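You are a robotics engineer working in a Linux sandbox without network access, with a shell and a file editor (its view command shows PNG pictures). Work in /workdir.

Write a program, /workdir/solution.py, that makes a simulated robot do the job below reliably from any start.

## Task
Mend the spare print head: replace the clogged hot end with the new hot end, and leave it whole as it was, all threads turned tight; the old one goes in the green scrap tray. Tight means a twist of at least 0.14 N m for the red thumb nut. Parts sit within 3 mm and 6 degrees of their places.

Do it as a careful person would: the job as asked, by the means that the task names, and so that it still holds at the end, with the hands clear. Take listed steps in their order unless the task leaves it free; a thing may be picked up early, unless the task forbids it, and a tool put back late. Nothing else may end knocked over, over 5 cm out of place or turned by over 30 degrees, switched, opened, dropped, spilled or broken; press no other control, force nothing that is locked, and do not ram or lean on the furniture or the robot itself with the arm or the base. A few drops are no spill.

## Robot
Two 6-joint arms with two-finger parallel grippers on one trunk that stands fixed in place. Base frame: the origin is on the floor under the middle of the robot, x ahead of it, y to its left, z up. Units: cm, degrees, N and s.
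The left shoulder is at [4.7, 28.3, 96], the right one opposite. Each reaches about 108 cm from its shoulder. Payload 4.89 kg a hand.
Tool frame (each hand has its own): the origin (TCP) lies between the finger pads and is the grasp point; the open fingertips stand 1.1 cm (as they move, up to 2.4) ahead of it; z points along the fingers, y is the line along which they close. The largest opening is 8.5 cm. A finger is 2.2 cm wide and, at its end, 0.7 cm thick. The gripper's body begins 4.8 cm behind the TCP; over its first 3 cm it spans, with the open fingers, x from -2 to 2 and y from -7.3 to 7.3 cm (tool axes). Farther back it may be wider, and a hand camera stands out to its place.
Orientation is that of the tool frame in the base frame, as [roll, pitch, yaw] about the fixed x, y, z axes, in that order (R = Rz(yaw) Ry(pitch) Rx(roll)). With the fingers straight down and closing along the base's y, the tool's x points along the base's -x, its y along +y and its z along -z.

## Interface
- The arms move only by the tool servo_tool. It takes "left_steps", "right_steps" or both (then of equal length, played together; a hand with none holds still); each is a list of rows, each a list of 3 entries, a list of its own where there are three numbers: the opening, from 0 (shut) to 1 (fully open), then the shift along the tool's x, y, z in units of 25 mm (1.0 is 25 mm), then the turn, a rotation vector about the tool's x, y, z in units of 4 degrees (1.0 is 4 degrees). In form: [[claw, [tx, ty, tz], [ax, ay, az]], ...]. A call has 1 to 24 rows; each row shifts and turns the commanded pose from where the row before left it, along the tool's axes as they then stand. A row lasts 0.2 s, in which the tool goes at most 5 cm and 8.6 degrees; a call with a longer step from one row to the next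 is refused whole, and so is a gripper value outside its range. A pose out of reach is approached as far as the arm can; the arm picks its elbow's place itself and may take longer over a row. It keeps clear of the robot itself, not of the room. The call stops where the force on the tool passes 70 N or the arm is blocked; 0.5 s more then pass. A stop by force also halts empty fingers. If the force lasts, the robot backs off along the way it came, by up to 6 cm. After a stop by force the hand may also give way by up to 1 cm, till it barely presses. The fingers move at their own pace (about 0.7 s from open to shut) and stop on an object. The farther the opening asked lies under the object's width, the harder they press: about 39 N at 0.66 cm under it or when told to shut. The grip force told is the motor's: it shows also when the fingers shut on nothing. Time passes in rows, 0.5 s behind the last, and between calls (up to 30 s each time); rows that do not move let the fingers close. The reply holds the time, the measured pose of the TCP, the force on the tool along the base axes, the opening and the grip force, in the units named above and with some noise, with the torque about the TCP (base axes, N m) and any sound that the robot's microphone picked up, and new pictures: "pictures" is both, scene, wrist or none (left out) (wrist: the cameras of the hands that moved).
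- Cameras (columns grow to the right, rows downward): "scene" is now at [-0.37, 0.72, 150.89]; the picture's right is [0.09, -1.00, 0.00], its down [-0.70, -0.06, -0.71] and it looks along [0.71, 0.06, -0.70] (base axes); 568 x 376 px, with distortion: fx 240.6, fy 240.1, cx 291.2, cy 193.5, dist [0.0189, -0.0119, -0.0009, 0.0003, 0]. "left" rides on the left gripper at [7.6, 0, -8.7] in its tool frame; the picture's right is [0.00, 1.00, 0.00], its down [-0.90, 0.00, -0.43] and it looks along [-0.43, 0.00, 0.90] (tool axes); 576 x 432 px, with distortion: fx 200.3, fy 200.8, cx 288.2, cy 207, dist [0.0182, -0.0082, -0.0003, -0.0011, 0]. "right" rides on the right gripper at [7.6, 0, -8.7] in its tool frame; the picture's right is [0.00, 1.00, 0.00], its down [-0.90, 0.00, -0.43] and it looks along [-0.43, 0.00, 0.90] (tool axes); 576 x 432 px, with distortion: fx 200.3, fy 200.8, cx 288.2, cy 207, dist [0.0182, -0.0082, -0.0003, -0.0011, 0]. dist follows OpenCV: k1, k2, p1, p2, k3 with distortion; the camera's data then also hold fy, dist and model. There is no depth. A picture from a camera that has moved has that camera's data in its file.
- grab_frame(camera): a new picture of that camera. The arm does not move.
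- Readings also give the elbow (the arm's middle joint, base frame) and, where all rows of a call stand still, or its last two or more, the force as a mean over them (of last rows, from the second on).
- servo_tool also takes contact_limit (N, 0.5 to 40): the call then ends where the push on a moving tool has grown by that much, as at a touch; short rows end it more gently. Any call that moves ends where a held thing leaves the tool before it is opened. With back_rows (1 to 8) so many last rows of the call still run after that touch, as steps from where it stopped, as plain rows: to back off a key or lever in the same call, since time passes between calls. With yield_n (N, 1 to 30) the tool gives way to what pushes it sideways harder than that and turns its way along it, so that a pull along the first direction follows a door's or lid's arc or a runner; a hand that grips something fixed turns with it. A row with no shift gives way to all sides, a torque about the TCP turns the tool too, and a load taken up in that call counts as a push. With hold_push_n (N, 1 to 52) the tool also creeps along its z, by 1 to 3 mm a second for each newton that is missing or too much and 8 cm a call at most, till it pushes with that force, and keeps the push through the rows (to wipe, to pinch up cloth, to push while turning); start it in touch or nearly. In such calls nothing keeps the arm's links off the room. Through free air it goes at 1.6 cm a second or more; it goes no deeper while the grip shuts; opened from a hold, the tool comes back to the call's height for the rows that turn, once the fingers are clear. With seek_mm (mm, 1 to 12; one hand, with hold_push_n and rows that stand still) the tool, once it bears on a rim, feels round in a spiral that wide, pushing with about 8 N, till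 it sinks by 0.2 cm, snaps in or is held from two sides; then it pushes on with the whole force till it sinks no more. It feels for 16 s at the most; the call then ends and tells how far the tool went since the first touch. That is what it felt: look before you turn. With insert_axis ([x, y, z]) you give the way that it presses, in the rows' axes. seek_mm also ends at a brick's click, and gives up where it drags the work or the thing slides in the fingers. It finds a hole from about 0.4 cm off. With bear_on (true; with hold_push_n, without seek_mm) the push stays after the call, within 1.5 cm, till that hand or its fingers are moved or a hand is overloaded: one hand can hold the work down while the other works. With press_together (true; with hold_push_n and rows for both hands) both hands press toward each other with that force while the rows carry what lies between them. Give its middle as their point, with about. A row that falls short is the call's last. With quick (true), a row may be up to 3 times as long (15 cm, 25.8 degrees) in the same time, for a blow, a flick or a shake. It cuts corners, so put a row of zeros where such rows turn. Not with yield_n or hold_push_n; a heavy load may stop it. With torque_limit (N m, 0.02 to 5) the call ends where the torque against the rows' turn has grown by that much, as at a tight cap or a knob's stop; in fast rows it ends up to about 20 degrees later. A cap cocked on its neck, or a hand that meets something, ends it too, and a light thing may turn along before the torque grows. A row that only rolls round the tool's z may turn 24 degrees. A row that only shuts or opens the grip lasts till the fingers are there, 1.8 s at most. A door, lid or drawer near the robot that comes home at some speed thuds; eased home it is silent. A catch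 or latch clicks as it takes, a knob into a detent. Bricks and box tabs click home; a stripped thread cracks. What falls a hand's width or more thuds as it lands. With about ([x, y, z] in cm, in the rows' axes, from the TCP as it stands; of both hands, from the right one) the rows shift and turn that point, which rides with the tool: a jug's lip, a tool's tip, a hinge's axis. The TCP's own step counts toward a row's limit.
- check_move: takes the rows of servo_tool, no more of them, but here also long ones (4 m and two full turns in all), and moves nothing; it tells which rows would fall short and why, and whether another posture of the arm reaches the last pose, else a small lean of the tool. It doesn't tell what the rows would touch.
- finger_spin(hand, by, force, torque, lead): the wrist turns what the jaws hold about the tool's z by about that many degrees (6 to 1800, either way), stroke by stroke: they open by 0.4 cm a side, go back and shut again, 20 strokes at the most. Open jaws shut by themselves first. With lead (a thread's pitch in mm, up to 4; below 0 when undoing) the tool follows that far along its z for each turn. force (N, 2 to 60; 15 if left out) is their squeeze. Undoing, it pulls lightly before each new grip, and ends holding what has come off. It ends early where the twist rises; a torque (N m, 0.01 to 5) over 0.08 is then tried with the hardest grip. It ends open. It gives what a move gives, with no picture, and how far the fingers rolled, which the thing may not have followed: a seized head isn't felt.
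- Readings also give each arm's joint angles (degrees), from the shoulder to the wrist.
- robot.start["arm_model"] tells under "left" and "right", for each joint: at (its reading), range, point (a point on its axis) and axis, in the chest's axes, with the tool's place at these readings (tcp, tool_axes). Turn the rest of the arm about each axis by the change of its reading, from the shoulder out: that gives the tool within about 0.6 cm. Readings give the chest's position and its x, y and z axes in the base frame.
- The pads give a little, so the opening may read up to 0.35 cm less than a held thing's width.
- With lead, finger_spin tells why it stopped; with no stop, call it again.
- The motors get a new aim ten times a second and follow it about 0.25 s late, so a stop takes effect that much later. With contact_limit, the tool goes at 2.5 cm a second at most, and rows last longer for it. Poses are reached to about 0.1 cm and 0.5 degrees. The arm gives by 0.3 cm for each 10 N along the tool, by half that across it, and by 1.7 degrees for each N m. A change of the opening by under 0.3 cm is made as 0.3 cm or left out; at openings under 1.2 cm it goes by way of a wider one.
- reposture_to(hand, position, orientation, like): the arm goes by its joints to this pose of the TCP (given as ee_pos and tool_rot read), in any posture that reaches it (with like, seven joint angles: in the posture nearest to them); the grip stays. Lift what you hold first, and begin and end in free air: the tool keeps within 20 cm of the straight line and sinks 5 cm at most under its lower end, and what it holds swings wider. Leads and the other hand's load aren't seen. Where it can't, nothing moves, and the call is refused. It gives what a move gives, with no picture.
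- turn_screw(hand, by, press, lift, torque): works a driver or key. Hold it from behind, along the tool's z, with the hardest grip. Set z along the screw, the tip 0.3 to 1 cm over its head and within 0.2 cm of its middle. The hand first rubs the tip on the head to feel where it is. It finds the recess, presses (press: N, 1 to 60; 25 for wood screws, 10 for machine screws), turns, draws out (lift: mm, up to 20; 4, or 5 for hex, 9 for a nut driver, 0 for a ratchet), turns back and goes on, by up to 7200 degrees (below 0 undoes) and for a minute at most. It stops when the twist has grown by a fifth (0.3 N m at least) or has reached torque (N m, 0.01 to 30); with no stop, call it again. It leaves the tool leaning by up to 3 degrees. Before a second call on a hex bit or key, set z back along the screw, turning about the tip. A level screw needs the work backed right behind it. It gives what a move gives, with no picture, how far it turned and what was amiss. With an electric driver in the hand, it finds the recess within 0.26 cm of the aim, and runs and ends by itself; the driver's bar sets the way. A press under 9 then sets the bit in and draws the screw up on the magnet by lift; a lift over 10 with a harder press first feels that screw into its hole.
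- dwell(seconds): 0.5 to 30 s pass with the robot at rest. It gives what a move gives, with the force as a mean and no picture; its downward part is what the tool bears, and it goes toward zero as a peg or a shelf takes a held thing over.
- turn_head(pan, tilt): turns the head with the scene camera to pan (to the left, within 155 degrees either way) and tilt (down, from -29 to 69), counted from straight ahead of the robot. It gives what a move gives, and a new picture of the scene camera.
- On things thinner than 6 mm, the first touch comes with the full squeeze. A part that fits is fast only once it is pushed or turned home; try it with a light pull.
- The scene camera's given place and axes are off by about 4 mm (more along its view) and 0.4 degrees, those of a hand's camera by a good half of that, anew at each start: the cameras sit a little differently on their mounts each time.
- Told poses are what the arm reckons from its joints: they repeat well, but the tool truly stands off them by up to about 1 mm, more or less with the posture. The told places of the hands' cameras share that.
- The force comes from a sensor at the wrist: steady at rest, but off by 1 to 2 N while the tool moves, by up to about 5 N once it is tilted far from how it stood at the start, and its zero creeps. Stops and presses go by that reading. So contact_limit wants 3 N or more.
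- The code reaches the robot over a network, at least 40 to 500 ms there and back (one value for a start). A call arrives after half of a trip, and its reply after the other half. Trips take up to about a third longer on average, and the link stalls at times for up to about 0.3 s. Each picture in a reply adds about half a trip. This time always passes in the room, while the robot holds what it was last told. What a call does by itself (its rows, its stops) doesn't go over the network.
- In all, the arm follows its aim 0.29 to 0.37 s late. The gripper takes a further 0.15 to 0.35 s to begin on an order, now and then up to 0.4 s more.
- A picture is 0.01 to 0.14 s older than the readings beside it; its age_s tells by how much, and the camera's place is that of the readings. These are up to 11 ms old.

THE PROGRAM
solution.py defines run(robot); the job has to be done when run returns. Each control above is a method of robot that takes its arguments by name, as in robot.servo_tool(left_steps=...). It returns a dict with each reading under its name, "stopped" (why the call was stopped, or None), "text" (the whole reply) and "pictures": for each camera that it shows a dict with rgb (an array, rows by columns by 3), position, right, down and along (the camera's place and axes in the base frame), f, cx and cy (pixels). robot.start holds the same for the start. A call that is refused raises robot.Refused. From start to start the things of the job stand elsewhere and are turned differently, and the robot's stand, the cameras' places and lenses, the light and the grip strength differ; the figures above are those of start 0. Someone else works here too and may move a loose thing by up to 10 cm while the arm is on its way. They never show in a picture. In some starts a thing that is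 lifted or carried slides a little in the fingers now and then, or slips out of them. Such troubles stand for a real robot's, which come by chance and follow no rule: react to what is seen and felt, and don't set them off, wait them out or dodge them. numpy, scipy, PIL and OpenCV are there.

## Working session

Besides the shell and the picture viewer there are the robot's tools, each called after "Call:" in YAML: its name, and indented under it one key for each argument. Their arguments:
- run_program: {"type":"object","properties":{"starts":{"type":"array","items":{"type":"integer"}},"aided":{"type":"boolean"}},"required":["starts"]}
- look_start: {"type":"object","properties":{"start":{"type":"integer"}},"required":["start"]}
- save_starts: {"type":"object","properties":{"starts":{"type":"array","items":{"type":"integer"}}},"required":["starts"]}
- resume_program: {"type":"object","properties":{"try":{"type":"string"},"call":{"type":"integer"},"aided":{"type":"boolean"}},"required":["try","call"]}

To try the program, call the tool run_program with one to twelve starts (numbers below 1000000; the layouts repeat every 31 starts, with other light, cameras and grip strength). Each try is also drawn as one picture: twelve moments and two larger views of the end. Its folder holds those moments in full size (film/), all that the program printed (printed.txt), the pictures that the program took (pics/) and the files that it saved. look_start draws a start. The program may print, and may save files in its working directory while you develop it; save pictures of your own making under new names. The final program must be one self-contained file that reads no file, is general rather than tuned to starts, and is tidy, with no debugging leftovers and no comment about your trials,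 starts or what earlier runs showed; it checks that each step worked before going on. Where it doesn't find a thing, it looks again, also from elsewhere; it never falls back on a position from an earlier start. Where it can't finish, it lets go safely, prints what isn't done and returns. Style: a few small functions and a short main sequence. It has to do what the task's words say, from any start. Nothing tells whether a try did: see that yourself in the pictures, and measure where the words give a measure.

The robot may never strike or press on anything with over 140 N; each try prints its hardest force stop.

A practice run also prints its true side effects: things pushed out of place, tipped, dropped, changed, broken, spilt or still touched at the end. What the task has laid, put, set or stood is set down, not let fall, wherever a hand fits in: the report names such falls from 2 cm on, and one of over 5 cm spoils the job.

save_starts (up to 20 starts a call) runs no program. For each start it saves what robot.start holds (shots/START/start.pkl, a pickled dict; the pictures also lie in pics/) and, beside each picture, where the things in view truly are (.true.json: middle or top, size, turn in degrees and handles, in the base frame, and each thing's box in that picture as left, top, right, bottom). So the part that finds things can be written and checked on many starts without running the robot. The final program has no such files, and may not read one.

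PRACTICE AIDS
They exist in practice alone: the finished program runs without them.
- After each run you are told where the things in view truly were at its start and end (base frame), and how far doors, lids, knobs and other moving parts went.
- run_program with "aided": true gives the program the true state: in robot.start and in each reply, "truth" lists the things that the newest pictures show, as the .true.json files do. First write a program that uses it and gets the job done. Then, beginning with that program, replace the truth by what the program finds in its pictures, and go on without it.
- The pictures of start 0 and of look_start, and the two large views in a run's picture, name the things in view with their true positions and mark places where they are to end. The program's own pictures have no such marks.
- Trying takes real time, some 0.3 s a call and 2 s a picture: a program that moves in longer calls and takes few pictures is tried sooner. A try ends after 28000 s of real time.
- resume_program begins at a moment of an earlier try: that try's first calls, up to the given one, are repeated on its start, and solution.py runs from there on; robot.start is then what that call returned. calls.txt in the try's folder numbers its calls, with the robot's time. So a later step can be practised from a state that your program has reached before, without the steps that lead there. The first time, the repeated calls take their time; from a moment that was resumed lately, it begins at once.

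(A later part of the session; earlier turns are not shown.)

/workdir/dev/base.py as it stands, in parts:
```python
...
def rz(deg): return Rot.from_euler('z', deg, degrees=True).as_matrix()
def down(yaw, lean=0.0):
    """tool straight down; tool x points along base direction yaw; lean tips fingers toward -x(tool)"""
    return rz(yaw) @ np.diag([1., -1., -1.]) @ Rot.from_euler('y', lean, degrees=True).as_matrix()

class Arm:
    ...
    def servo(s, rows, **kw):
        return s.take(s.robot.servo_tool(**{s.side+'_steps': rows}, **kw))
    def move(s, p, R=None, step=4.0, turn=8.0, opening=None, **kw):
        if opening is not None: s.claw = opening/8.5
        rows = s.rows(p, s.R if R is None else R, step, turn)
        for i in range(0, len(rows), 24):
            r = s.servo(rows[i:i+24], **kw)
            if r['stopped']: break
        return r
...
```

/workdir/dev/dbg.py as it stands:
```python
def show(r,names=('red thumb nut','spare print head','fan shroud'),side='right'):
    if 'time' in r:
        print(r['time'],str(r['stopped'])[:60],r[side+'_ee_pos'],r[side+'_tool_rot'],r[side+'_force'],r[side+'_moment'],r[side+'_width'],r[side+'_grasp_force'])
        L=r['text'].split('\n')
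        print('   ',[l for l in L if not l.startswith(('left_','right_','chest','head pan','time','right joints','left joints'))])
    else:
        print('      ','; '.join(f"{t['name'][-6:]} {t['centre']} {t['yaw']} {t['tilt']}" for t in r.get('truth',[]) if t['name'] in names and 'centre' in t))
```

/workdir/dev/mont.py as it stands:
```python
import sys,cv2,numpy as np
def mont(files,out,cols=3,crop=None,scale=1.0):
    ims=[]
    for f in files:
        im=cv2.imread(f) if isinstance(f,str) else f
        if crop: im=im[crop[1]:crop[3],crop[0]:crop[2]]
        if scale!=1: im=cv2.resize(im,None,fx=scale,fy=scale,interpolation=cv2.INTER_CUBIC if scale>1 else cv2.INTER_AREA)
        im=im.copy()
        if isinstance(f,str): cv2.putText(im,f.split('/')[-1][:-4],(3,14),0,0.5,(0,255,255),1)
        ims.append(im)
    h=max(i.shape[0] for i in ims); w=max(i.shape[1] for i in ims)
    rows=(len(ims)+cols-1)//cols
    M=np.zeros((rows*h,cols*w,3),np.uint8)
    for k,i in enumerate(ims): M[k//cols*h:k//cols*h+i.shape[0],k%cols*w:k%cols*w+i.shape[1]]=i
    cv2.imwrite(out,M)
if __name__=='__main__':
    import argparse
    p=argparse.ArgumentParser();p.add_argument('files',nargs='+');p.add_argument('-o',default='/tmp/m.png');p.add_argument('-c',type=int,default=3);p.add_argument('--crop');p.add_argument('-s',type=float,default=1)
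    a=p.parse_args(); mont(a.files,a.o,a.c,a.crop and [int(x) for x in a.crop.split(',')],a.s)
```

```bash
cd /workdir; grep -v "^    \[" runs/011_start0/printed.txt | head -22 | cut -c1-200; tail -2 runs/011_start0/calls.txt; L=($(ls runs/011_start0/pics/*right.png));  python3 dev/mont.py ${L[@]:1:1} ${L[@]:3:1} ${L[@]:5:2} ${L[@]:8:1} ${L[@]:11:1} -c 3 --crop 188,130,388,300 -s 2.5 -o /tmp/m2.png
```

```text
(0.3, 0) [3.100e-01 4.000e-02 8.553e+01] [0.1, 0.5, 0.6]
(0.2, 0) [ 1.60e-01 -1.00e-02  8.55e+01] [0.3, 0.2, 0.7]
(0.1, 0) [ 6.000e-02 -3.000e-02  8.538e+01] [0.4, 0.0, -0.5]
(-0.1, 0) [-2.000e-02 -1.000e-02  8.526e+01] [0.4, 0.0, 0.3]
(-0.2, 0) [-8.000e-02  4.000e-02  8.539e+01] [0.6, -0.4, 0.1]
(-0.3, 0) [-3.600e-01 -7.000e-02  8.548e+01] [0.6, -0.1, 0.1]
(0, 0.1) [4.000e-02 9.000e-02 8.544e+01] [-0.3, -0.9, 0.3]
(0, 0.2) [6.000e-02 2.100e-01 8.551e+01] [0.3, 0.3, 0.2]
(0, -0.1) [ 2.000e-02 -9.000e-02  8.542e+01] [1.1, 0.3, -0.3]
(0, -0.2) [ 3.00e-02 -2.50e-01  8.55e+01] [0.6, 0.2, 0.0]
(0, 0) [ 3.000e-02 -4.000e-02  8.524e+01] [0.1, 0.1, 0.3]
       t head [74.7, -4.1, 83.0] -61.0 0; ot end [75.8, -6.1, 83.0] -61.0 0; shroud [86.0, -21.0, 82.0] -61.0 0; mb nut [76.0, -14.0, 81.1] -44.0 0; mb nut [80.0, -17.0, 81.1] 27.0 0
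586.9 None [75.48, -5.59, 85.24] [-180.0, -0.2, -61.1] [0.2, 0.2, 0.0] [-0.04, 0.04, 0.01] 3.15 0.1
       t head [74.7, -4.1, 83.0] -61.0 0; ot end [75.8, -6.1, 83.0] -61.0 0; shroud [86.0, -21.0, 82.0] -61.0 0; mb nut [76.0, -14.0, 81.1] -44.0 0; mb nut [80.0, -17.0, 81.1] 27.0 0
       t head [74.7, -4.1, 83.0] -61.0 0; ot end [75.8, -6.1, 83.0] -61.0 0; shroud [86.0, -21.0, 82.0] -61.0 0; mb nut [76.0, -14.0, 81.1] -44.0 0; mb nut [80.0, -17.0, 81.1] 27.0 0
599.3 None [86.01, -21.02, 84.54] [-179.7, 0.3, -150.8] [-0.2, -0.1, -0.2] [0.01, -0.02, 0.01] 5.14 0.0
600.3 None [86.01, -21.01, 85.36] [-179.9, -0.2, -151.3] [0.3, 0.0, -0.7] [0.0, 0.04, -0.01] 5.14 0.0
601.8 None [86.01, -21.0, 85.38] [-179.9, -0.2, -151.3] [0.3, 0.2, -0.5] [-0.04, 0.04, -0.01] 3.99 39.1
       t head [74.7, -4.1, 83.0] -61.0 0; ot end [75.8, -6.1, 83.0] -61.0 0; shroud [86.0, -21.0, 82.0] -61.0 0; mb nut [76.0, -14.0, 81.1] -44.0 0; mb nut [80.0, -17.0, 81.1] 27.0 0
       t head [74.7, -4.1, 83.0] -61.0 0; ot end [75.8, -6.1, 83.0] -61.0 0; shroud [86.0, -21.0, 89.0] -61.0 0; mb nut [76.0, -14.0, 81.1] -44.0 0; mb nut [80.0, -17.0, 81.1] 27.0 0
       t head [74.7, -4.1, 83.0] -61.0 0; ot end [75.8, -6.1, 83.0] -61.0 0; shroud [75.4, -5.5, 88.9] -61.0 0; mb nut [76.0, -14.0, 81.1] -44.0 0; mb nut [80.0, -17.0, 81.1] 27.0 0
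(0.3, 0) [3.500e-01 2.000e-02 9.138e+01] [0.4, 0.3, 0.1]
291 672.6 s servo_tool
292 672.7 s grab_frame
```

View /tmp/m2.png

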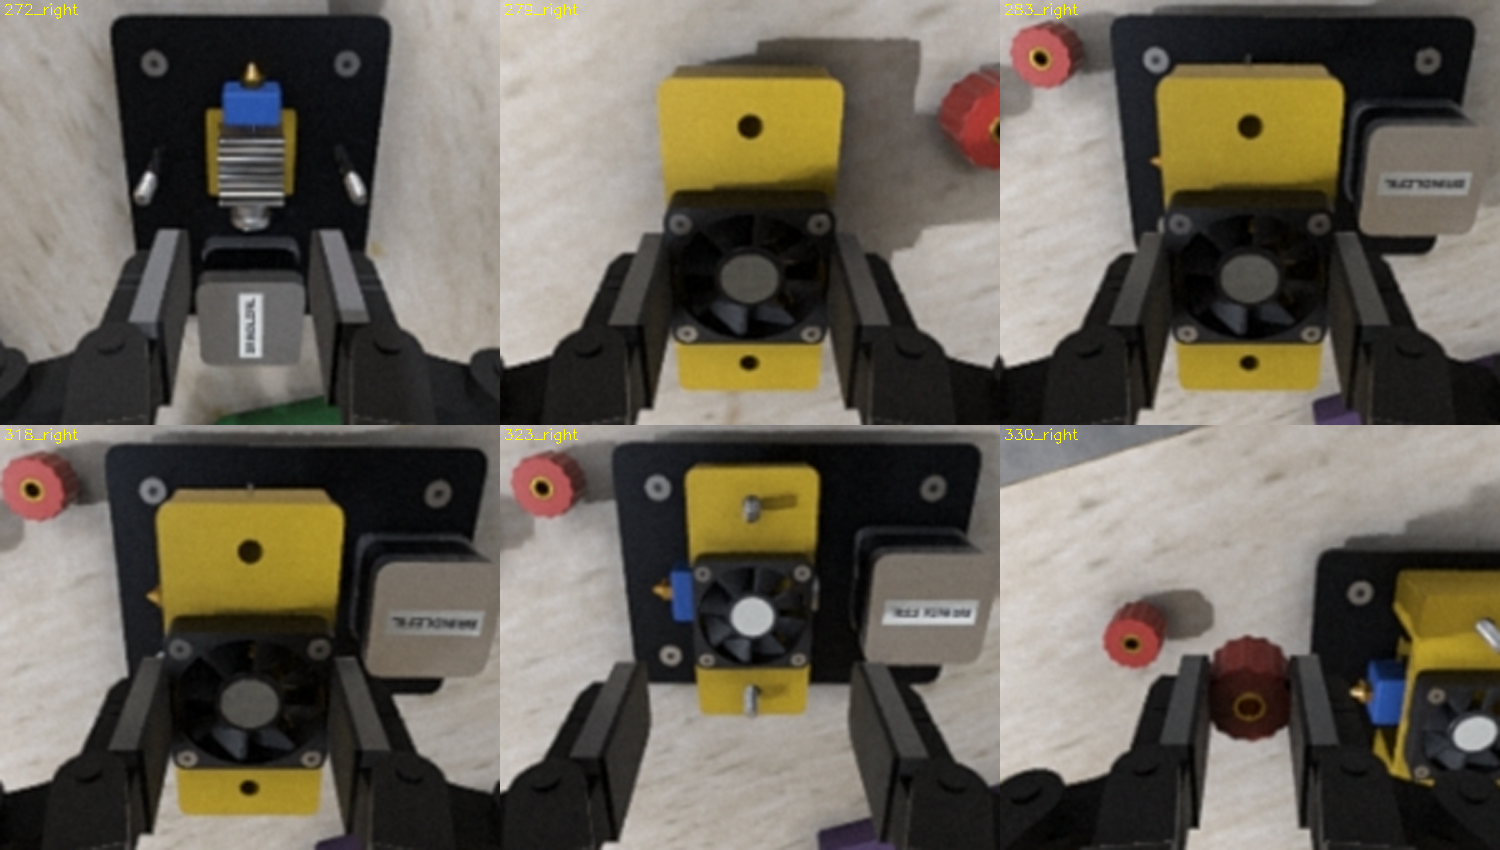

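```bash
cd /workdir; cat > dev/explore7.py <<'E'
def still(a,n=3,opening=None,**kw):
    if opening is not None: a.claw=opening/8.5
    return a.servo([[a.claw,[0,0,0],[0,0,0]]]*n,**kw)
def run(robot):
    np.set_printoptions(precision=2,suppress=True)
    N=('spare print head','red thumb nut')
    def snap():
        r=robot.grab_frame(camera='right'); show(r,N)
    a = Arm(robot,'right'); a.claw=0
    c=np.array([75.5,-5.55,0]); yaw=-61; H=rz(yaw)
    n=c+H@[0,-3.6,0]
    y0=-152
    R=down(y0)
    a.move(n+[0,0,90.5],R)
    for d in [(0.3,0),(0.2,0),(0.1,0),(-0.1,0),(-0.2,0),(-0.3,0),(0,0.1),(0,0.2),(0,-0.1),(0,-0.2)]:
        q=n+H@[d[0],d[1],0]
        a.move(q+[0,0,90.1],R)
        r=a.move(q+[0,0,88.4],R,step=0.1,contact_limit=3)
        print(d,np.round((a.p-n)@H,2),r['right_force'])
        a.move(q+[0,0,90.1],R)
    snap()
    R=down(y0+150)
    a.move(n+[0,0,90.1],R)
    show(a.move(n+[0,0,88.4],R,step=0.1,contact_limit=3))
    z=a.p[2]
    for k in range(9):
        r=a.servo([[a.claw,[0,0,0.1*20/360/2.5],[0,0,5]]]*15,torque_limit=0.08); show(r)
        snap()
        if r['stopped']: break
        z-=0.1*300/360
        show(still(a,1,3.0))
        a.servo([[a.claw,[0,0,0],[0,0,-5]]]*15)
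        a.move(n+[0,0,z],R)
        show(still(a,1,0))
    show(still(a,4))
    for k in range(14):
        a.servo([[a.claw,[0,0,0],[0,0,1]]]+[[a.claw,[0,0,0],[0,0,0]]]*3); show(a.r)
    snap()
E
cat dev/base.py dev/dbg.py dev/explore7.py > solution.py
```

```text
(no output)
```

Call:
resume_program:
  try: "runs/011_start0"
  call: 291
  aided: true

```text
start 0: the program ran to its end; ended at 855 s after 104 calls; force stops 0; side effects: none; picture: runs/012_start0/film.png
truly, at the start (base frame, cm): spare print head middle [74.9, -3.9, 83.0], turned -62.0 degrees; new hot end middle [87.7, -9.8, 81.1], turned 175.0 degrees; fan shroud middle [75.7, -5.4, 83.6], turned -62.0 degrees; red thumb nut middle [72.5, -7.1, 85.7], turned -62.0 degrees; red thumb nut middle [78.8, -3.7, 85.7], turned -62.0 degrees; clogged hot end middle [75.9, -5.9, 83.0], turned -62.0 degrees; green scrap tray top [61.5, 11.3, 80.4], turned -45.0 degrees; cross screwdriver middle [62.9, 46.0, 92.5], turned 39.0 degrees; green scrap tray middle [61.5, 11.3, 81.1], turned -45.0 degrees; red spare gear middle [70.7, 26.2, 80.7], turned -5.0 degrees; blue spare gear middle [77.1, 24.7, 80.7], turned -25.0 degrees; yellow spare gear middle [77.8, 18.4, 80.7], turned -45.0 degrees; yellow filament offcut middle [77.9, 29.9, 80.1], turned -37.0 degrees; dryer heat dial middle [88.8, 21.7, 84.2], turned to 0.0 degrees (shut 0.0, open 240.0); wiping cloth middle [45.5, 62.2, 91.3], its own corners [[28.5, 62.5, 91.3], [44.6, 45.6, 91.4], [61.7, 61.8, 91.3], [45.6, 78.6, 91.3]], 100% lying open; printed case lid middle [85.9, 12.4, 80.8], turned -41.0 degrees
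truly, at the end (base frame, cm): spare print head middle [74.5, -4.2, 83.0], turned -63.0 degrees; new hot end middle [75.6, -6.2, 83.0], turned -63.0 degrees; fan shroud middle [75.3, -5.6, 83.6], turned -62.0 degrees; red thumb nut middle [70.4, -10.3, 81.1], turned -67.0 degrees; red thumb nut middle [80.0, -17.0, 81.1], turned 27.0 degrees; clogged hot end middle [62.0, 10.9, 81.5], turned -45.0 degrees; green scrap tray top [61.5, 11.3, 80.4], turned -45.0 degrees; green scrap tray middle [61.5, 11.3, 81.1], turned -45.0 degrees; printed case lid middle [85.9, 12.4, 80.8], turned -41.0 degrees; yellow spare gear middle [77.8, 18.4, 80.7], turned -45.0 degrees; cross screwdriver middle [62.9, 46.0, 92.5], turned 39.0 degrees; half printed block middle [96.5, 9.5, 80.6], turned -17.0 degrees; pliers middle [103.9, 0.4, 80.8], turned -37.0 degrees; dryer start button middle [93.9, 17.6, 84.5], slid to -0.0 (shut 0.0, open 0.2); blue spare gear middle [77.1, 24.7, 80.7], turned -25.0 degrees; dryer heat dial middle [88.8, 21.7, 84.2], turned to 0.0 degrees (shut 0.0, open 240.0)
truly, parts that move: dryer heat dial turns from 0 (shut) to 240 (open) degrees: 0 at the start, 0 to 0 on the way, 0 at the end; dryer start button slides from 0 (shut) to 2 (open) mm: -0 at the start, -0 to -0 on the way, -0 at the end
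0] [-0.05, 0.09, -0.02] 0.0 31.6
    []
       t head [74.5, -4.2, 83.0] -63.0 0; mb nut [70.4, -10.3, 81.1] -67.0 180; mb nut [80.0, -17.0, 81.1] 27.0 0
813.4 None [72.36, -7.29, 88.93] [-179.9, 0.1, 57.7] [0.7, 0.1, -1.1] [-0.01, 0.1, -0.02] 3.01 0.1
    []
819.6 None [72.28, -7.27, 89.0] [180.0, -0.3, -2.2] [0.6, 0.0, -0.9] [0.01, 0.08, 0.0] 0.0 30.8
    []
823.4 None [72.32, -7.28, 88.9] [180.0, 0.1, 57.5] [0.6, 0.1, -0.8] [-0.01, 0.09, 0.0] 0.0 31.3
    []
       t head [74.5, -4.2, 83.0] -63.0 0; mb nut [70.4, -10.3, 81.1] -67.0 180; mb nut [80.0, -17.0, 81.1] 27.0 0
825.0 None [72.32, -7.28, 88.91] [180.0, 0.1, 57.5] [0.7, -0.1, -0.7] [0.03, 0.09, 0.0] 3.01 0.0
    []
831.6 None [72.32, -7.29, 88.99] [-180.0, 0.0, -2.2] [0.7, 0.0, -0.7] [0.01, 0.11, 0.01] 0.0 31.1
    []
833.1 None [72.32, -7.29, 88.99] [-180.0, 0.0, -2.2] [0.5, 0.1, -0.8] [-0.01, 0.08, 0.0] 0.0 31.3
    []
834.7 None [72.32, -7.29, 89.0] [-180.0, 0.0, -6.0] [0.5, 0.1, -0.5] [-0.03, 0.08, 0.0] 0.0 31.3
    []
836.3 None [72.32, -7.29, 89.0] [180.0, -0.1, -10.3] [0.6, 0.3, -0.7] [-0.04, 0.08, 0.0] 0.0 30.9
    []
837.8 None [72.36, -7.29, 88.92] [-180.0, -0.1, -14.0] [0.7, -0.3, -0.8] [0.03, 0.09, 0.0] 0.0 31.1
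    []
839.4 None [72.36, -7.29, 88.92] [180.0, -0.1, -18.2] [0.6, 0.3, -0.7] [-0.05, 0.09, 0.0] 0.0 31.1
    []
841.0 None [72.36, -7.29, 88.93] [-180.0, -0.1, -22.0] [0.6, 0.2, -0.7] [-0.03, 0.08, -0.01] 0.0 31.5
    []
842.5 None [72.36, -7.29, 88.93] [180.0, -0.1, -26.0] [0.3, 0.1, -0.6] [-0.02, 0.03, -0.01] 0.0 31.2
    []
844.1 None [72.37, -7.29, 88.93] [-180.0, -0.1, -30.2] [0.3, 0.1, -0.3] [-0.02, 0.05, 0.01] 0.0 31.2
    []
845.7 None [72.37, -7.29, 88.94] [180.0, -0.1, -34.3] [0.5, 0.3, -1.0] [-0.04, 0.07, 0.0] 0.0 31.3
    []
847.2 None [72.37, -7.29, 88.94] [-180.0, -0.1, -38.3] [0.5, 0.3, -0.9] [-0.04, 0.09, -0.01] 0.0 31.1
    []
848.8 None [72.36, -7.3, 88.93] [180.0, -0.1, -42.1] [0.3, 0.3, -0.8] [-0.06, 0.04, -0.01] 0.0 30.9
    []
850.4 None [72.36, -7.3, 88.94] [-180.0, -0.1, -46.2] [0.8, 0.4, -0.6] [-0.06, 0.11, 0.0] 0.0 31.0
    []
851.9 None [72.36, -7.3, 88.94] [180.0, -0.1, -50.3] [0.5, 0.1, -0.9] [-0.03, 0.08, 0.0] 0.0 31.3
    []
853.5 None [72.36, -7.3, 88.95] [180.0, -0.1, -54.1] [0.3, 0.1, -0.7] [-0.02, 0.03, -0.01] 0.0 30.6
    []
855.0 None [72.37, -7.3, 88.95] [180.0, -0.1, -58.3] [0.3, 0.3, -0.9] [-0.05, 0.04, 0.0] 0.0 31.3
    []
       t head [74.5, -4.2, 83.0] -63.0 0; mb nut [70.4, -10.3, 81.1] -67.0 180; mb nut [80.0, -17.0, 81.1] 27.0 0
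```

```bash
cd /workdir; grep -v "^    \[" runs/012_start0/printed.txt | head -26 | cut -c1-200;  L=($(ls runs/012_start0/pics/*right.png));  python3 dev/mont.py ${L[@]:0:3} -c 3 --crop 188,130,388,300 -s 2.5 -o /tmp/m2.png; sed -n 291,335p runs/012_start0/calls.txt | tr '\n' ';'
```

```text
(0.3, 0) [ 0.26  0.03 89.63] [0.5, -0.1, -0.1]
(0.2, 0) [ 0.18  0.   89.61] [0.5, 0.1, -0.3]
(0.1, 0) [ 0.07  0.05 89.62] [0.1, 0.1, 0.0]
(-0.1, 0) [-0.07 -0.1  88.69] [0.7, 0.4, -0.1]
(-0.2, 0) [-0.19 -0.04 89.5 ] [-0.2, 0.0, -0.3]
(-0.3, 0) [-0.26  0.04 89.62] [0.3, 0.4, 0.4]
(0, 0.1) [ 0.08  0.07 89.63] [0.6, 0.3, -0.2]
(0, 0.2) [ 0.03  0.2  89.61] [0.5, 0.0, 0.2]
(0, -0.1) [-0.04 -0.07 89.57] [0.6, 0.6, -0.3]
(0, -0.2) [ 0.05 -0.21 89.65] [0.2, 0.2, -0.1]
       t head [74.5, -4.2, 83.0] -63.0 0; mb nut [72.1, -7.4, 87.6] -44.0 6; mb nut [80.0, -17.0, 81.1] 27.0 0
725.1 stopped in row 7 (right hand): the force on the tool changed [72.41, -7.33, 89.68] [-180.0, 0.0, -2.4] [0.2, 0.3, 0.2] [-0.04, 0.02, 0.01] 2.13 38.4
728.8 None [72.38, -7.33, 89.66] [179.6, 0.3, 57.8] [0.9, -1.9, 1.9] [-0.05, -0.01, 0.0] 2.13 38.8
       t head [74.5, -4.2, 83.0] -63.0 0; mb nut [72.4, -7.3, 87.1] 165.0 5; mb nut [80.0, -17.0, 81.1] 27.0 0
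730.4 None [72.37, -7.31, 89.53] [179.9, -0.1, 57.7] [0.1, 0.1, -0.1] [-0.02, 0.02, 0.01] 3.04 0.0
736.5 None [72.39, -7.32, 89.63] [179.9, 0.3, -1.7] [0.0, 0.4, -0.4] [-0.06, -0.01, -0.01] 0.0 28.4
740.4 None [72.32, -7.29, 89.48] [-179.9, 0.5, 58.1] [0.1, 0.3, -0.7] [-0.04, 0.02, 0.0] 0.0 28.3
       t head [74.5, -4.2, 83.0] -63.0 0; mb nut [70.4, -10.3, 81.1] -67.0 180; mb nut [80.0, -17.0, 81.1] 27.0 0
742.0 None [72.32, -7.27, 89.48] [-180.0, 0.5, 58.2] [-0.1, 0.1, -0.5] [0.0, 0.0, -0.01] 3.01 0.1
748.3 None [72.34, -7.27, 89.5] [179.8, -0.2, -2.2] [0.4, 0.1, -1.1] [-0.01, 0.04, 0.01] 0.0 31.8
752.4 None [72.33, -7.27, 89.34] [180.0, -0.1, 57.5] [0.6, -0.1, -0.4] [0.01, 0.08, 0.01] 0.0 31.8
       t head [74.5, -4.2, 83.0] -63.0 0; mb nut [70.4, -10.3, 81.1] -67.0 180; mb nut [80.0, -17.0, 81.1] 27.0 0
754.2 None [72.33, -7.26, 89.35] [180.0, -0.1, 57.6] [0.8, 0.0, -0.2] [-0.01, 0.11, 0.02] 3.01 0.1
760.5 None [72.34, -7.27, 89.37] [-180.0, 0.2, -2.1] [0.2, 0.3, -0.4] [-0.04, 0.02, 0.0] 0.0 31.3
764.3 None [72.35, -7.33, 89.26] [-180.0, 0.1, 57.7] [0.3, 0.3, -0.5] [-0.04, 0.04, 0.01] 0.0 31.2
       t head [74.5, -4.2, 83.0] -63.0 0; mb nut [70.4, -10.3, 81.1] -67.0 180; mb nut [80.0, -17.0, 81.1] 27.0 0
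291 672.6 s servo_tool;292 673.8 s servo_tool;293 674.7 s servo_tool;294 677.1 s servo_tool;295 678.1 s servo_tool;296 679.1 s servo_tool;297 681.4 s servo_tool;298 682.4 s servo_tool;299 683.4 s servo_tool;300 685.7 s servo_tool;301 686.6 s servo_tool;302 687.6 s servo_tool;303 691.7 s servo_tool;304 692.6 s servo_tool;305 693.6 s servo_tool;306 696.1 s servo_tool;307 697.0 s servo_tool;308 698.0 s servo_tool;309 700.2 s servo_tool;310 701.2 s servo_tool;311 702.1 s servo_tool;312 704.6 s servo_tool;313 705.5 s servo_tool;314 706.5 s servo_tool;315 708.8 s servo_tool;316 709.7 s servo_tool;317 710.7 s servo_tool;318 713.1 s servo_tool;319 714.0 s servo_tool;320 715.0 s servo_tool;321 717.2 s servo_tool;322 718.2 s servo_tool;323 718.3 s grab_frame;324 722.9 s servo_tool;325 725.1 s servo_tool;326 728.8 s servo_tool;327 729.0 s grab_frame;328 730.4 s servo_tool;329 734.2 s servo_tool;330 735.1 s servo_tool;331 736.5 s servo_tool;332 740.4 s servo_tool;333 740.5 s grab_frame;334 742.0 s servo_tool;335 745.7 s servo_tool;
```

View /tmp/m2.png

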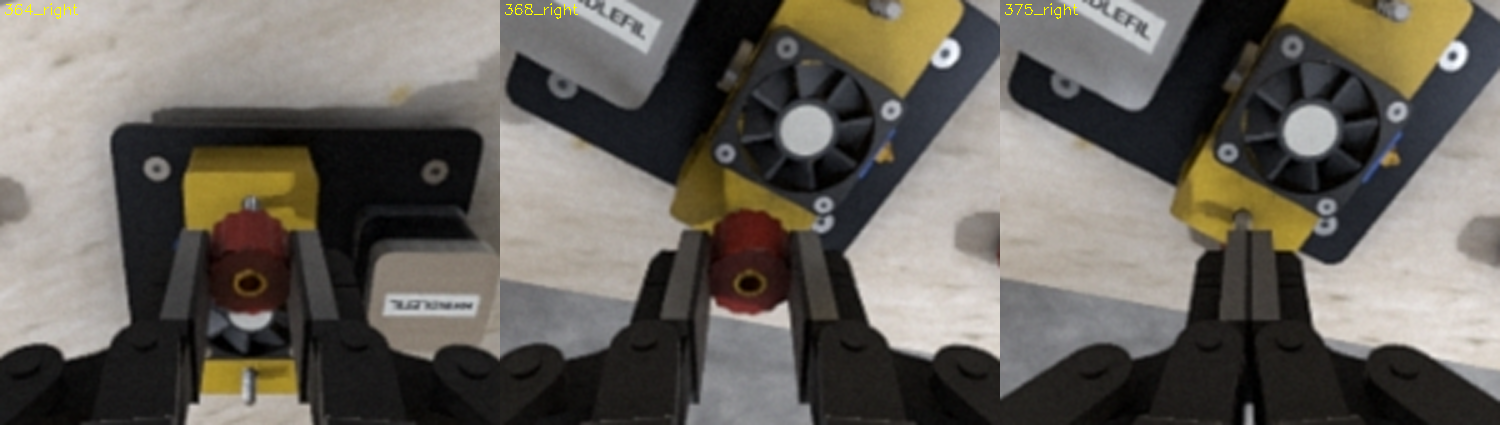

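```bash
cd /workdir; cat > dev/explore8.py <<'E'
def run(robot):
    np.set_printoptions(precision=2,suppress=True,linewidth=150)
    a = Arm(robot,'right')
    R=down(180)
    a.move([75,-15,95],R)
    P=np.array([75,-15,95.]); Q=R.copy()
    def go(rows,tag,**kw):
        nonlocal P,Q
        r=a.servo([[1,(np.array(t)/2.5).tolist(),(np.array(w)/4).tolist()] for t,w in rows],**kw)
        for t,w in rows:
            P=P+Q@np.array(t); Q=Q@Rot.from_rotvec(w,degrees=True).as_matrix()
        print(tag,r['time'],a.p-P,Rot.from_matrix(a.R@Q.T).as_rotvec(degrees=True),a.force,a.moment)
    Z=[0,0,0]
    for k in range(2): go([(Z,Z)],'still')
    for k in range(10): go([([0,0,0.05],Z)],'z.05')
    for k in range(8): go([([0,0,0.2],Z)],'z.2')
    for k in range(6): go([([0,0,0.1],Z)]*5,'z.1x5')
    for k in range(6): go([([0,0,-0.1],Z)]*10,'z-.1x10')
    for k in range(6): go([([0.03*(-1)**k,0,0],Z)],'x+-.03')
    for k in range(6): go([([0,0.03,0],Z)],'y.03')
    for k in range(6): go([([2*(-1)**k,0,0],Z)],'x+-2')
    for k in range(6): go([(Z,[0,0,20*(-1)**k])]*6,'r120')
    for k in range(6): go([([0,0,0.1],Z)]*5,'z.1x5 cl',contact_limit=4)
E
cat dev/base.py dev/dbg.py dev/explore8.py > solution.py
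```

```text
(no output)
```

Call:
run_program:
  starts: [1]

```text
start 1: the program ran to its end; ended at 93 s after 63 calls; force stops 0; side effects: none; picture: runs/013_start1/film.png
truly, at the start (base frame, cm): spare print head middle [76.8, 1.1, 83.0], turned -38.0 degrees; new hot end middle [92.1, -16.0, 81.1], turned 43.0 degrees; fan shroud middle [78.1, 0.1, 83.6], turned -38.0 degrees; red thumb nut middle [75.9, -2.7, 85.7], turned -38.0 degrees; red thumb nut middle [80.3, 2.9, 85.7], turned -38.0 degrees; clogged hot end middle [78.6, -0.3, 83.0], turned -38.0 degrees; green scrap tray top [65.1, 14.8, 80.4], turned -45.0 degrees; green scrap tray middle [65.1, 14.8, 81.1], turned -45.0 degrees; cross screwdriver middle [66.5, 49.5, 92.5], turned 39.0 degrees; red spare gear middle [74.2, 29.7, 80.7], turned -5.0 degrees; yellow spare gear middle [81.3, 21.9, 80.7], turned -45.0 degrees; blue spare gear middle [80.6, 28.3, 80.7], turned -25.0 degrees
truly, at the end (base frame, cm): spare print head middle [76.8, 1.1, 83.0], turned -38.0 degrees; new hot end middle [92.1, -16.0, 81.1], turned 43.0 degrees; fan shroud middle [78.1, 0.1, 83.6], turned -38.0 degrees; red thumb nut middle [75.9, -2.7, 85.7], turned -38.0 degrees; red thumb nut middle [80.3, 2.9, 85.7], turned -38.0 degrees; clogged hot end middle [78.6, -0.3, 83.0], turned -38.0 degrees; green scrap tray top [65.1, 14.8, 80.4], turned -45.0 degrees; green scrap tray middle [65.1, 14.8, 81.1], turned -45.0 degrees; printed case lid middle [89.4, 15.9, 80.8], turned -41.0 degrees; hex key middle [107.5, -5.7, 80.2], turned 130.0 degrees; cross screwdriver middle [66.5, 49.5, 92.5], turned 39.0 degrees; pliers middle [107.4, 3.9, 80.8], turned -37.0 degrees; yellow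 spare gear middle [81.3, 21.9, 80.7], turned -45.0 degrees; half printed block middle [100.1, 13.1, 80.6], turned -17.0 degrees; red spare gear middle [74.2, 29.7, 80.7], turned -5.0 degrees; white calibration cube middle [104.7, 14.1, 81.0], turned -37.0 degrees
2.1 [ 0.09 -0.03 -0.01] [0.1 0.  0. ] [ 0.1  0.7 -0.9] [-0.1   0.02  0.  ]
x+-.03 53.1 [ 0.06 -0.03 -0.01] [0.1 0.  0. ] [ 0.1  0.8 -0.9] [-0.12  0.01  0.  ]
x+-.03 54.1 [ 0.09 -0.03 -0.01] [0.1 0.  0. ] [ 0.2  0.7 -1.2] [-0.1   0.03  0.  ]
x+-.03 55.2 [ 0.06 -0.03 -0.01] [0.1 0.  0. ] [ 0.2  0.9 -1. ] [-0.12  0.03  0.  ]
x+-.03 56.2 [ 0.09 -0.03 -0.01] [0.1 0.  0. ] [ 0.1  0.6 -1. ] [-0.09  0.01  0.  ]
x+-.03 57.2 [ 0.06 -0.03 -0.01] [0.1 0.  0. ] [ 0.1  0.6 -1.2] [-0.1   0.01  0.  ]
y.03 58.3 [ 0.06 -0.06 -0.01] [0.1 0.  0. ] [-0.1  0.5 -1.1] [-0.09 -0.01  0.  ]
y.03 59.3 [ 0.06 -0.09 -0.01] [0.1 0.  0. ] [-0.1  0.7 -1. ] [-0.08 -0.01  0.  ]
y.03 60.4 [ 0.04 -0.01 -0.01] [-0.  0.  0.] [ 0.   1.  -0.7] [-0.15  0.    0.  ]
y.03 61.4 [ 0.04 -0.04 -0.01] [0.1 0.  0. ] [-0.2  0.7 -1.1] [-0.11 -0.03  0.  ]
y.03 62.4 [ 0.04 -0.07 -0.01] [0.1 0.  0. ] [ 0.   0.5 -1.2] [-0.08  0.    0.  ]
y.03 63.5 [ 0.04 -0.02  0.  ] [-0.  0.  0.] [-0.5  0.  -0.7] [ 0.   -0.06 -0.01]
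x+-2 64.5 [ 0.03 -0.03  0.04] [ 0.1 -0.1  0. ] [ 0.4  0.4 -1.4] [-0.06  0.06 -0.01]
x+-2 65.6 [ 0.02 -0.02 -0.03] [-0.   0.1  0. ] [-0.5  0.2 -0.9] [-0.03 -0.07 -0.01]
x+-2 66.6 [ 0.02 -0.03  0.03] [ 0.1 -0.1  0. ] [ 0.2  0.2 -1.1] [-0.02  0.06  0.02]
x+-2 67.6 [ 0.02 -0.02  0.01] [-0.   0.1  0. ] [ 0.   0.3 -0.4] [-0.05  0.01  0.  ]
x+-2 68.7 [ 0.04 -0.02 -0.03] [ 0.1 -0.1  0. ] [ 0.5  0.4 -0.7] [-0.05  0.07 -0.01]
x+-2 69.7 [ 0.02 -0.01  0.01] [-0.   0.1  0. ] [ 0.1  0.4 -1.6] [-0.07  0.01 -0.01]
r120 71.8 [ 0.04 -0.01  0.  ] [0.05 0.09 0.1 ] [ 0.6  0.3 -0.6] [-0.04  0.08  0.  ]
r120 73.8 [0.03 0.   0.  ] [ 0.1 -0.1 -0.1] [ 0.7  0.7 -0.7] [-0.1  0.1  0. ]
r120 75.9 [0.04 0.   0.01] [-0.04  0.14 -0.2 ] [ 0.4  0.2 -0.7] [-0.03  0.06  0.  ]
r120 78.0 [0.04 0.02 0.01] [ 0.1 -0.1  0.1] [ 0.4  0.4 -1.2] [-0.06  0.04  0.  ]
r120 80.0 [0.03 0.02 0.03] [-0.12  0.19 -0.  ] [ 0.4  1.5 -1. ] [-0.22  0.06  0.  ]
r120 82.1 [ 0.04 -0.03  0.01] [ 0.1 -0.2 -0.2] [ 0.3  0.7 -1.1] [-0.1   0.05  0.  ]
z.1x5 cl 83.9 [ 0.05 -0.04 -0.03] [-0.  -0.2 -0.2] [ 0.8  0.7 -0.5] [-0.11  0.12  0.01]
z.1x5 cl 85.8 [ 0.06 -0.02  0.  ] [-0.  -0.2 -0.2] [ 0.   0.3 -0.4] [-0.06  0.    0.01]
z.1x5 cl 87.6 [ 0.05 -0.01  0.  ] [-0.  -0.2 -0.2] [ 0.6  0.4 -0.4] [-0.06  0.1  -0.01]
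z.1x5 cl 89.4 [ 0.06 -0.02 -0.01] [-0.  -0.2 -0.2] [-0.5 -0.6 -0.5] [ 0.07 -0.07  0.  ]
z.1x5 cl 91.3 [ 0.05 -0.02  0.01] [-0.  -0.2 -0.2] [ 0.1  0.7 -0.8] [-0.1   0.02  0.  ]
z.1x5 cl 93.1 [ 0.06 -0.02  0.  ] [-0.  -0.2 -0.2] [0.7 0.6 0.2] [-0.09  0.1   0.01]
```

```bash
cd /workdir; cat runs/013_start1/printed.txt | head -70
```

```text
still 3.2 [ 0.01  0.   -0.02] [0.1 0.  0. ] [ 0.1  1.  -0.5] [-0.15  0.02  0.01]
still 4.3 [ 0.01  0.   -0.01] [0.1 0.  0. ] [ 0.1  0.6 -0.2] [-0.1   0.01  0.01]
z.05 5.3 [0.01 0.   0.04] [0.1 0.  0. ] [ 0.   0.6 -0.4] [-0.09  0.    0.01]
z.05 6.3 [ 0.02 -0.04 -0.03] [0.1 0.  0. ] [-0.3  1.   0.1] [-0.17 -0.03  0.  ]
z.05 7.4 [ 0.01 -0.04  0.03] [0.1 0.  0. ] [-0.4  0.8  0.2] [-0.13 -0.04  0.01]
z.05 8.4 [ 0.01  0.   -0.01] [0.1 0.  0. ] [-0.7  0.5 -0.1] [-0.08 -0.1   0.01]
z.05 9.4 [0.01 0.   0.04] [0.1 0.  0. ] [-0.4  0.6 -0.1] [-0.09 -0.06  0.  ]
z.05 10.5 [ 0.01 -0.01 -0.02] [0.1 0.  0. ] [-0.7  0.5 -0.4] [-0.08 -0.1   0.02]
z.05 11.5 [ 0.01 -0.02  0.03] [0.1 0.  0. ] [-0.6  0.3 -0.2] [-0.04 -0.1   0.01]
z.05 12.6 [ 0.01  0.   -0.  ] [0.1 0.  0. ] [-0.8 -0.4 -0.4] [ 0.06 -0.12  0.01]
z.05 13.6 [0.01 0.   0.05] [0.1 0.  0. ] [-0.8 -0.4 -0.7] [ 0.06 -0.12  0.01]
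z.05 14.6 [ 0.03 -0.01  0.01] [0.1 0.  0. ] [-0.3 -0.3 -0.4] [ 0.04 -0.06  0.01]
z.2 15.7 [ 0.    0.01 -0.  ] [0.1 0.  0. ] [ 0.1  0.6 -0.5] [-0.08  0.02  0.02]
z.2 16.7 [ 0.02  0.   -0.  ] [0.1 0.  0. ] [ 0.   1.  -0.7] [-0.14  0.01  0.01]
z.2 17.7 [ 0.02 -0.01 -0.02] [0.1 0.  0. ] [ 0.4  1.2 -0.1] [-0.17  0.05 -0.01]
z.2 18.8 [-0.01  0.02 -0.03] [0.1 0.  0. ] [0.1 0.5 0.1] [-0.06  0.03  0.01]
z.2 19.8 [ 0.01  0.02 -0.04] [0.1 0.  0. ] [ 0.3  0.6 -0.1] [-0.09  0.05  0.03]
z.2 20.9 [ 0.01  0.01 -0.04] [0.1 0.  0. ] [-0.4 -0.3  0.5] [ 0.03 -0.05  0.01]
z.2 21.9 [ 0.    0.   -0.01] [0.1 0.  0. ] [ 0.1  0.  -0.2] [-0.02  0.01  0.01]
z.2 22.9 [ 0.    0.02 -0.01] [0.1 0.  0. ] [ 0.5 -0.5 -1.3] [0.05 0.07 0.  ]
z.1x5 24.8 [ 0.    0.02 -0.01] [0.1 0.  0. ] [-0.1  0.5 -0.6] [-0.06 -0.01  0.02]
z.1x5 26.6 [ 0.02 -0.02  0.01] [0.1 0.  0. ] [0.  0.7 0.1] [-0.11  0.02  0.02]
z.1x5 28.5 [ 0.02 -0.01  0.01] [0.1 0.  0. ] [ 0.3  0.3 -0.6] [-0.03  0.05  0.01]
z.1x5 30.3 [ 0.01 -0.02 -0.01] [0.1 0.  0. ] [ 0.7 -0.1 -0.2] [0.01 0.1  0.  ]
z.1x5 32.1 [ 0.01 -0.02  0.01] [0.1 0.  0. ] [ 0.3  0.5 -0.7] [-0.06  0.04  0.  ]
z.1x5 34.0 [ 0.02  0.01 -0.02] [0.1 0.  0. ] [ 0.1  0.6 -0.4] [-0.08  0.03  0.03]
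z-.1x10 36.8 [-0.01  0.02 -0.04] [0.1 0.  0. ] [ 0.4  0.8 -0.7] [-0.12  0.04 -0.01]
z-.1x10 39.7 [ 0.01  0.01 -0.05] [0.1 0.  0. ] [ 0.3  0.5 -0.8] [-0.08  0.05 -0.01]
z-.1x10 42.5 [-0.02  0.02  0.  ] [0.1 0.  0. ] [ 0.3 -0.2 -1.7] [0.04 0.06 0.  ]
z-.1x10 45.3 [ 0.05 -0.05 -0.01] [0.1 0.  0. ] [ 0.   0.2 -1.5] [-0.04  0.01 -0.01]
z-.1x10 48.2 [ 0.04 -0.02  0.01] [0.1 0.  0. ] [ 0.   1.1 -1.4] [-0.14  0.01 -0.02]
z-.1x10 51.0 [ 0.06 -0.03  0.  ] [0.1 0.  0. ] [ 0.2  0.7 -0.6] [-0.11  0.02 -0.01]
x+-.03 52.1 [ 0.09 -0.03 -0.01] [0.1 0.  0. ] [ 0.1  0.7 -0.9] [-0.1   0.02  0.  ]
x+-.03 53.1 [ 0.06 -0.03 -0.01] [0.1 0.  0. ] [ 0.1  0.8 -0.9] [-0.12  0.01  0.  ]
x+-.03 54.1 [ 0.09 -0.03 -0.01] [0.1 0.  0. ] [ 0.2  0.7 -1.2] [-0.1   0.03  0.  ]
x+-.03 55.2 [ 0.06 -0.03 -0.01] [0.1 0.  0. ] [ 0.2  0.9 -1. ] [-0.12  0.03  0.  ]
x+-.03 56.2 [ 0.09 -0.03 -0.01] [0.1 0.  0. ] [ 0.1  0.6 -1. ] [-0.09  0.01  0.  ]
x+-.03 57.2 [ 0.06 -0.03 -0.01] [0.1 0.  0. ] [ 0.1  0.6 -1.2] [-0.1   0.01  0.  ]
y.03 58.3 [ 0.06 -0.06 -0.01] [0.1 0.  0. ] [-0.1  0.5 -1.1] [-0.09 -0.01  0.  ]
y.03 59.3 [ 0.06 -0.09 -0.01] [0.1 0.  0. ] [-0.1  0.7 -1. ] [-0.08 -0.01  0.  ]
y.03 60.4 [ 0.04 -0.01 -0.01] [-0.  0.  0.] [ 0.   1.  -0.7] [-0.15  0.    0.  ]
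y.03 61.4 [ 0.04 -0.04 -0.01] [0.1 0.  0. ] [-0.2  0.7 -1.1] [-0.11 -0.03  0.  ]
y.03 62.4 [ 0.04 -0.07 -0.01] [0.1 0.  0. ] [ 0.   0.5 -1.2] [-0.08  0.    0.  ]
y.03 63.5 [ 0.04 -0.02  0.  ] [-0.  0.  0.] [-0.5  0.  -0.7] [ 0.   -0.06 -0.01]
x+-2 64.5 [ 0.03 -0.03  0.04] [ 0.1 -0.1  0. ] [ 0.4  0.4 -1.4] [-0.06  0.06 -0.01]
x+-2 65.6 [ 0.02 -0.02 -0.03] [-0.   0.1  0. ] [-0.5  0.2 -0.9] [-0.03 -0.07 -0.01]
x+-2 66.6 [ 0.02 -0.03  0.03] [ 0.1 -0.1  0. ] [ 0.2  0.2 -1.1] [-0.02  0.06  0.02]
x+-2 67.6 [ 0.02 -0.02  0.01] [-0.   0.1  0. ] [ 0.   0.3 -0.4] [-0.05  0.01  0.  ]
x+-2 68.7 [ 0.04 -0.02 -0.03] [ 0.1 -0.1  0. ] [ 0.5  0.4 -0.7] [-0.05  0.07 -0.01]
x+-2 69.7 [ 0.02 -0.01  0.01] [-0.   0.1  0. ] [ 0.1  0.4 -1.6] [-0.07  0.01 -0.01]
r120 71.8 [ 0.04 -0.01  0.  ] [0.05 0.09 0.1 ] [ 0.6  0.3 -0.6] [-0.04  0.08  0.  ]
r120 73.8 [0.03 0.   0.  ] [ 0.1 -0.1 -0.1] [ 0.7  0.7 -0.7] [-0.1  0.1  0. ]
r120 75.9 [0.04 0.   0.01] [-0.04  0.14 -0.2 ] [ 0.4  0.2 -0.7] [-0.03  0.06  0.  ]
r120 78.0 [0.04 0.02 0.01] [ 0.1 -0.1  0.1] [ 0.4  0.4 -1.2] [-0.06  0.04  0.  ]
r120 80.0 [0.03 0.02 0.03] [-0.12  0.19 -0.  ] [ 0.4  1.5 -1. ] [-0.22  0.06  0.  ]
r120 82.1 [ 0.04 -0.03  0.01] [ 0.1 -0.2 -0.2] [ 0.3  0.7 -1.1] [-0.1   0.05  0.  ]
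z.1x5 cl 83.9 [ 0.05 -0.04 -0.03] [-0.  -0.2 -0.2] [ 0.8  0.7 -0.5] [-0.11  0.12  0.01]
z.1x5 cl 85.8 [ 0.06 -0.02  0.  ] [-0.  -0.2 -0.2] [ 0.   0.3 -0.4] [-0.06  0.    0.01]
z.1x5 cl 87.6 [ 0.05 -0.01  0.  ] [-0.  -0.2 -0.2] [ 0.6  0.4 -0.4] [-0.06  0.1  -0.01]
z.1x5 cl 89.4 [ 0.06 -0.02 -0.01] [-0.  -0.2 -0.2] [-0.5 -0.6 -0.5] [ 0.07 -0.07  0.  ]
z.1x5 cl 91.3 [ 0.05 -0.02  0.01] [-0.  -0.2 -0.2] [ 0.1  0.7 -0.8] [-0.1   0.02  0.  ]
z.1x5 cl 93.1 [ 0.06 -0.02  0.  ] [-0.  -0.2 -0.2] [0.7 0.6 0.2] [-0.09  0.1   0.01]
```

```bash
cd /workdir; cat > dev/base.py <<'E'
import numpy as np, cv2, pickle
from scipy.spatial.transform import Rotation as Rot

def rz(deg): return Rot.from_euler('z', deg, degrees=True).as_matrix()
def down(yaw, lean=0.0):
    return rz(yaw) @ np.diag([1., -1., -1.]) @ Rot.from_euler('y', lean, degrees=True).as_matrix()

class Arm:
    def __init__(s, robot, side):
        s.robot, s.side = robot, side
        s.take(robot.start); s.claw = min(1.0, s.width/8.5); s.sync()
    def sync(s): s.P,s.Q=s.p.copy(),s.R.copy()
    def take(s, r):
        s.r = r
        s.p = np.array(r[s.side+'_ee_pos'], float)
        s.R = Rot.from_euler('xyz', r[s.side+'_tool_rot'], degrees=True).as_matrix()
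        s.width = r[s.side+'_width']; s.force = np.array(r[s.side+'_force']); s.moment=np.array(r[s.side+'_moment'])
        return r
    def rows(s, p, R, step=4.0, turn=8.0, claw=None):
        rv = Rot.from_matrix(s.Q.T @ R).as_rotvec(degrees=True)
        d = np.asarray(p, float) - s.P
        n = max(1, int(np.ceil(np.linalg.norm(d)/step)), int(np.ceil(np.linalg.norm(rv)/turn)))
        out = []; Rk = s.Q
        for k in range(n):
            out.append([s.claw, (Rk.T @ d / n / 2.5).tolist(), (rv/n/4).tolist()])
            Rk = Rk @ Rot.from_rotvec(rv/n, degrees=True).as_matrix()
        return out
    def servo(s, rows, **kw):
        r=s.take(s.robot.servo_tool(**{s.side+'_steps': rows}, **kw))
        for c,t,w in rows:
            s.P=s.P+s.Q@np.array(t)*2.5; s.Q=s.Q@Rot.from_rotvec(np.array(w)*4,degrees=True).as_matrix()
        if r['stopped'] or 'hold_push_n' in kw or np.linalg.norm(s.P-s.p)>0.4: s.sync()
        return r
    def move(s, p, R=None, step=4.0, turn=8.0, opening=None, **kw):
        if opening is not None: s.claw = opening/8.5
        rows = s.rows(p, s.Q if R is None else R, step, turn)
        for i in range(0, len(rows), 24):
            r = s.servo(rows[i:i+24], **kw)
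            if r['stopped']: break
        return r
def still(a,n=3,opening=None,**kw):
    if opening is not None: a.claw=opening/8.5
    return a.servo([[a.claw,[0,0,0],[0,0,0]]]*n,**kw)
E
cat > dev/explore7.py <<'E'
def run(robot):
    np.set_printoptions(precision=2,suppress=True)
    N=('spare print head','red thumb nut')
    def snap():
        r=robot.grab_frame(camera='right'); show(r,N)
    a = Arm(robot,'right')
    show(a.move([76,-14,83.0]))
    show(still(a,1,0))
    a.move([76,-14,90],step=1); snap()
    c=np.array([75.5,-5.55,0]); yaw=-61; H=rz(yaw)
    n=c+H@[-0.05,-3.6-0.08,0]
    y0=-152
    R=down(y0+150)
    a.move(n+[0,0,90],R)
    q=n+[0.15,0.15,0]
    a.move(q+[0,0,89.6],R)
    show(a.move(q+[0,0,87.8],R,step=0.1,contact_limit=3))
    show(still(a,24,hold_push_n=8,seek_mm=4)); snap()
    if a.p[2]>88.5: return
    n=a.p*[1,1,0]
    show(a.move(a.p+[0,0,0.15],R))
    z=a.p[2]
    for k in range(9):
        r=a.servo([[a.claw,[0,0,0.1*20/360/2.5],[0,0,5]]]*15,torque_limit=0.08); show(r)
        snap()
        if r['stopped']: break
        show(still(a,1,3.0))
        a.servo([[a.claw,[0,0,0],[0,0,-5]]]*15)
        a.move(n+[0,0,88.25],R)
        show(still(a,1,0))
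    show(still(a,4))
    for k in range(14):
        a.servo([[a.claw,[0,0,0],[0,0,1]]]+[[a.claw,[0,0,0],[0,0,0]]]*3); show(a.r)
        snap()
E
cat dev/base.py dev/dbg.py dev/explore7.py > solution.py; sed -n 284,292p runs/011_start0/calls.txt
```

```text
284 664.7 s servo_tool
285 664.8 s grab_frame
286 666.2 s servo_tool
287 666.4 s grab_frame
288 668.6 s servo_tool
289 670.2 s servo_tool
290 670.4 s grab_frame
291 672.6 s servo_tool
292 672.7 s grab_frame
```

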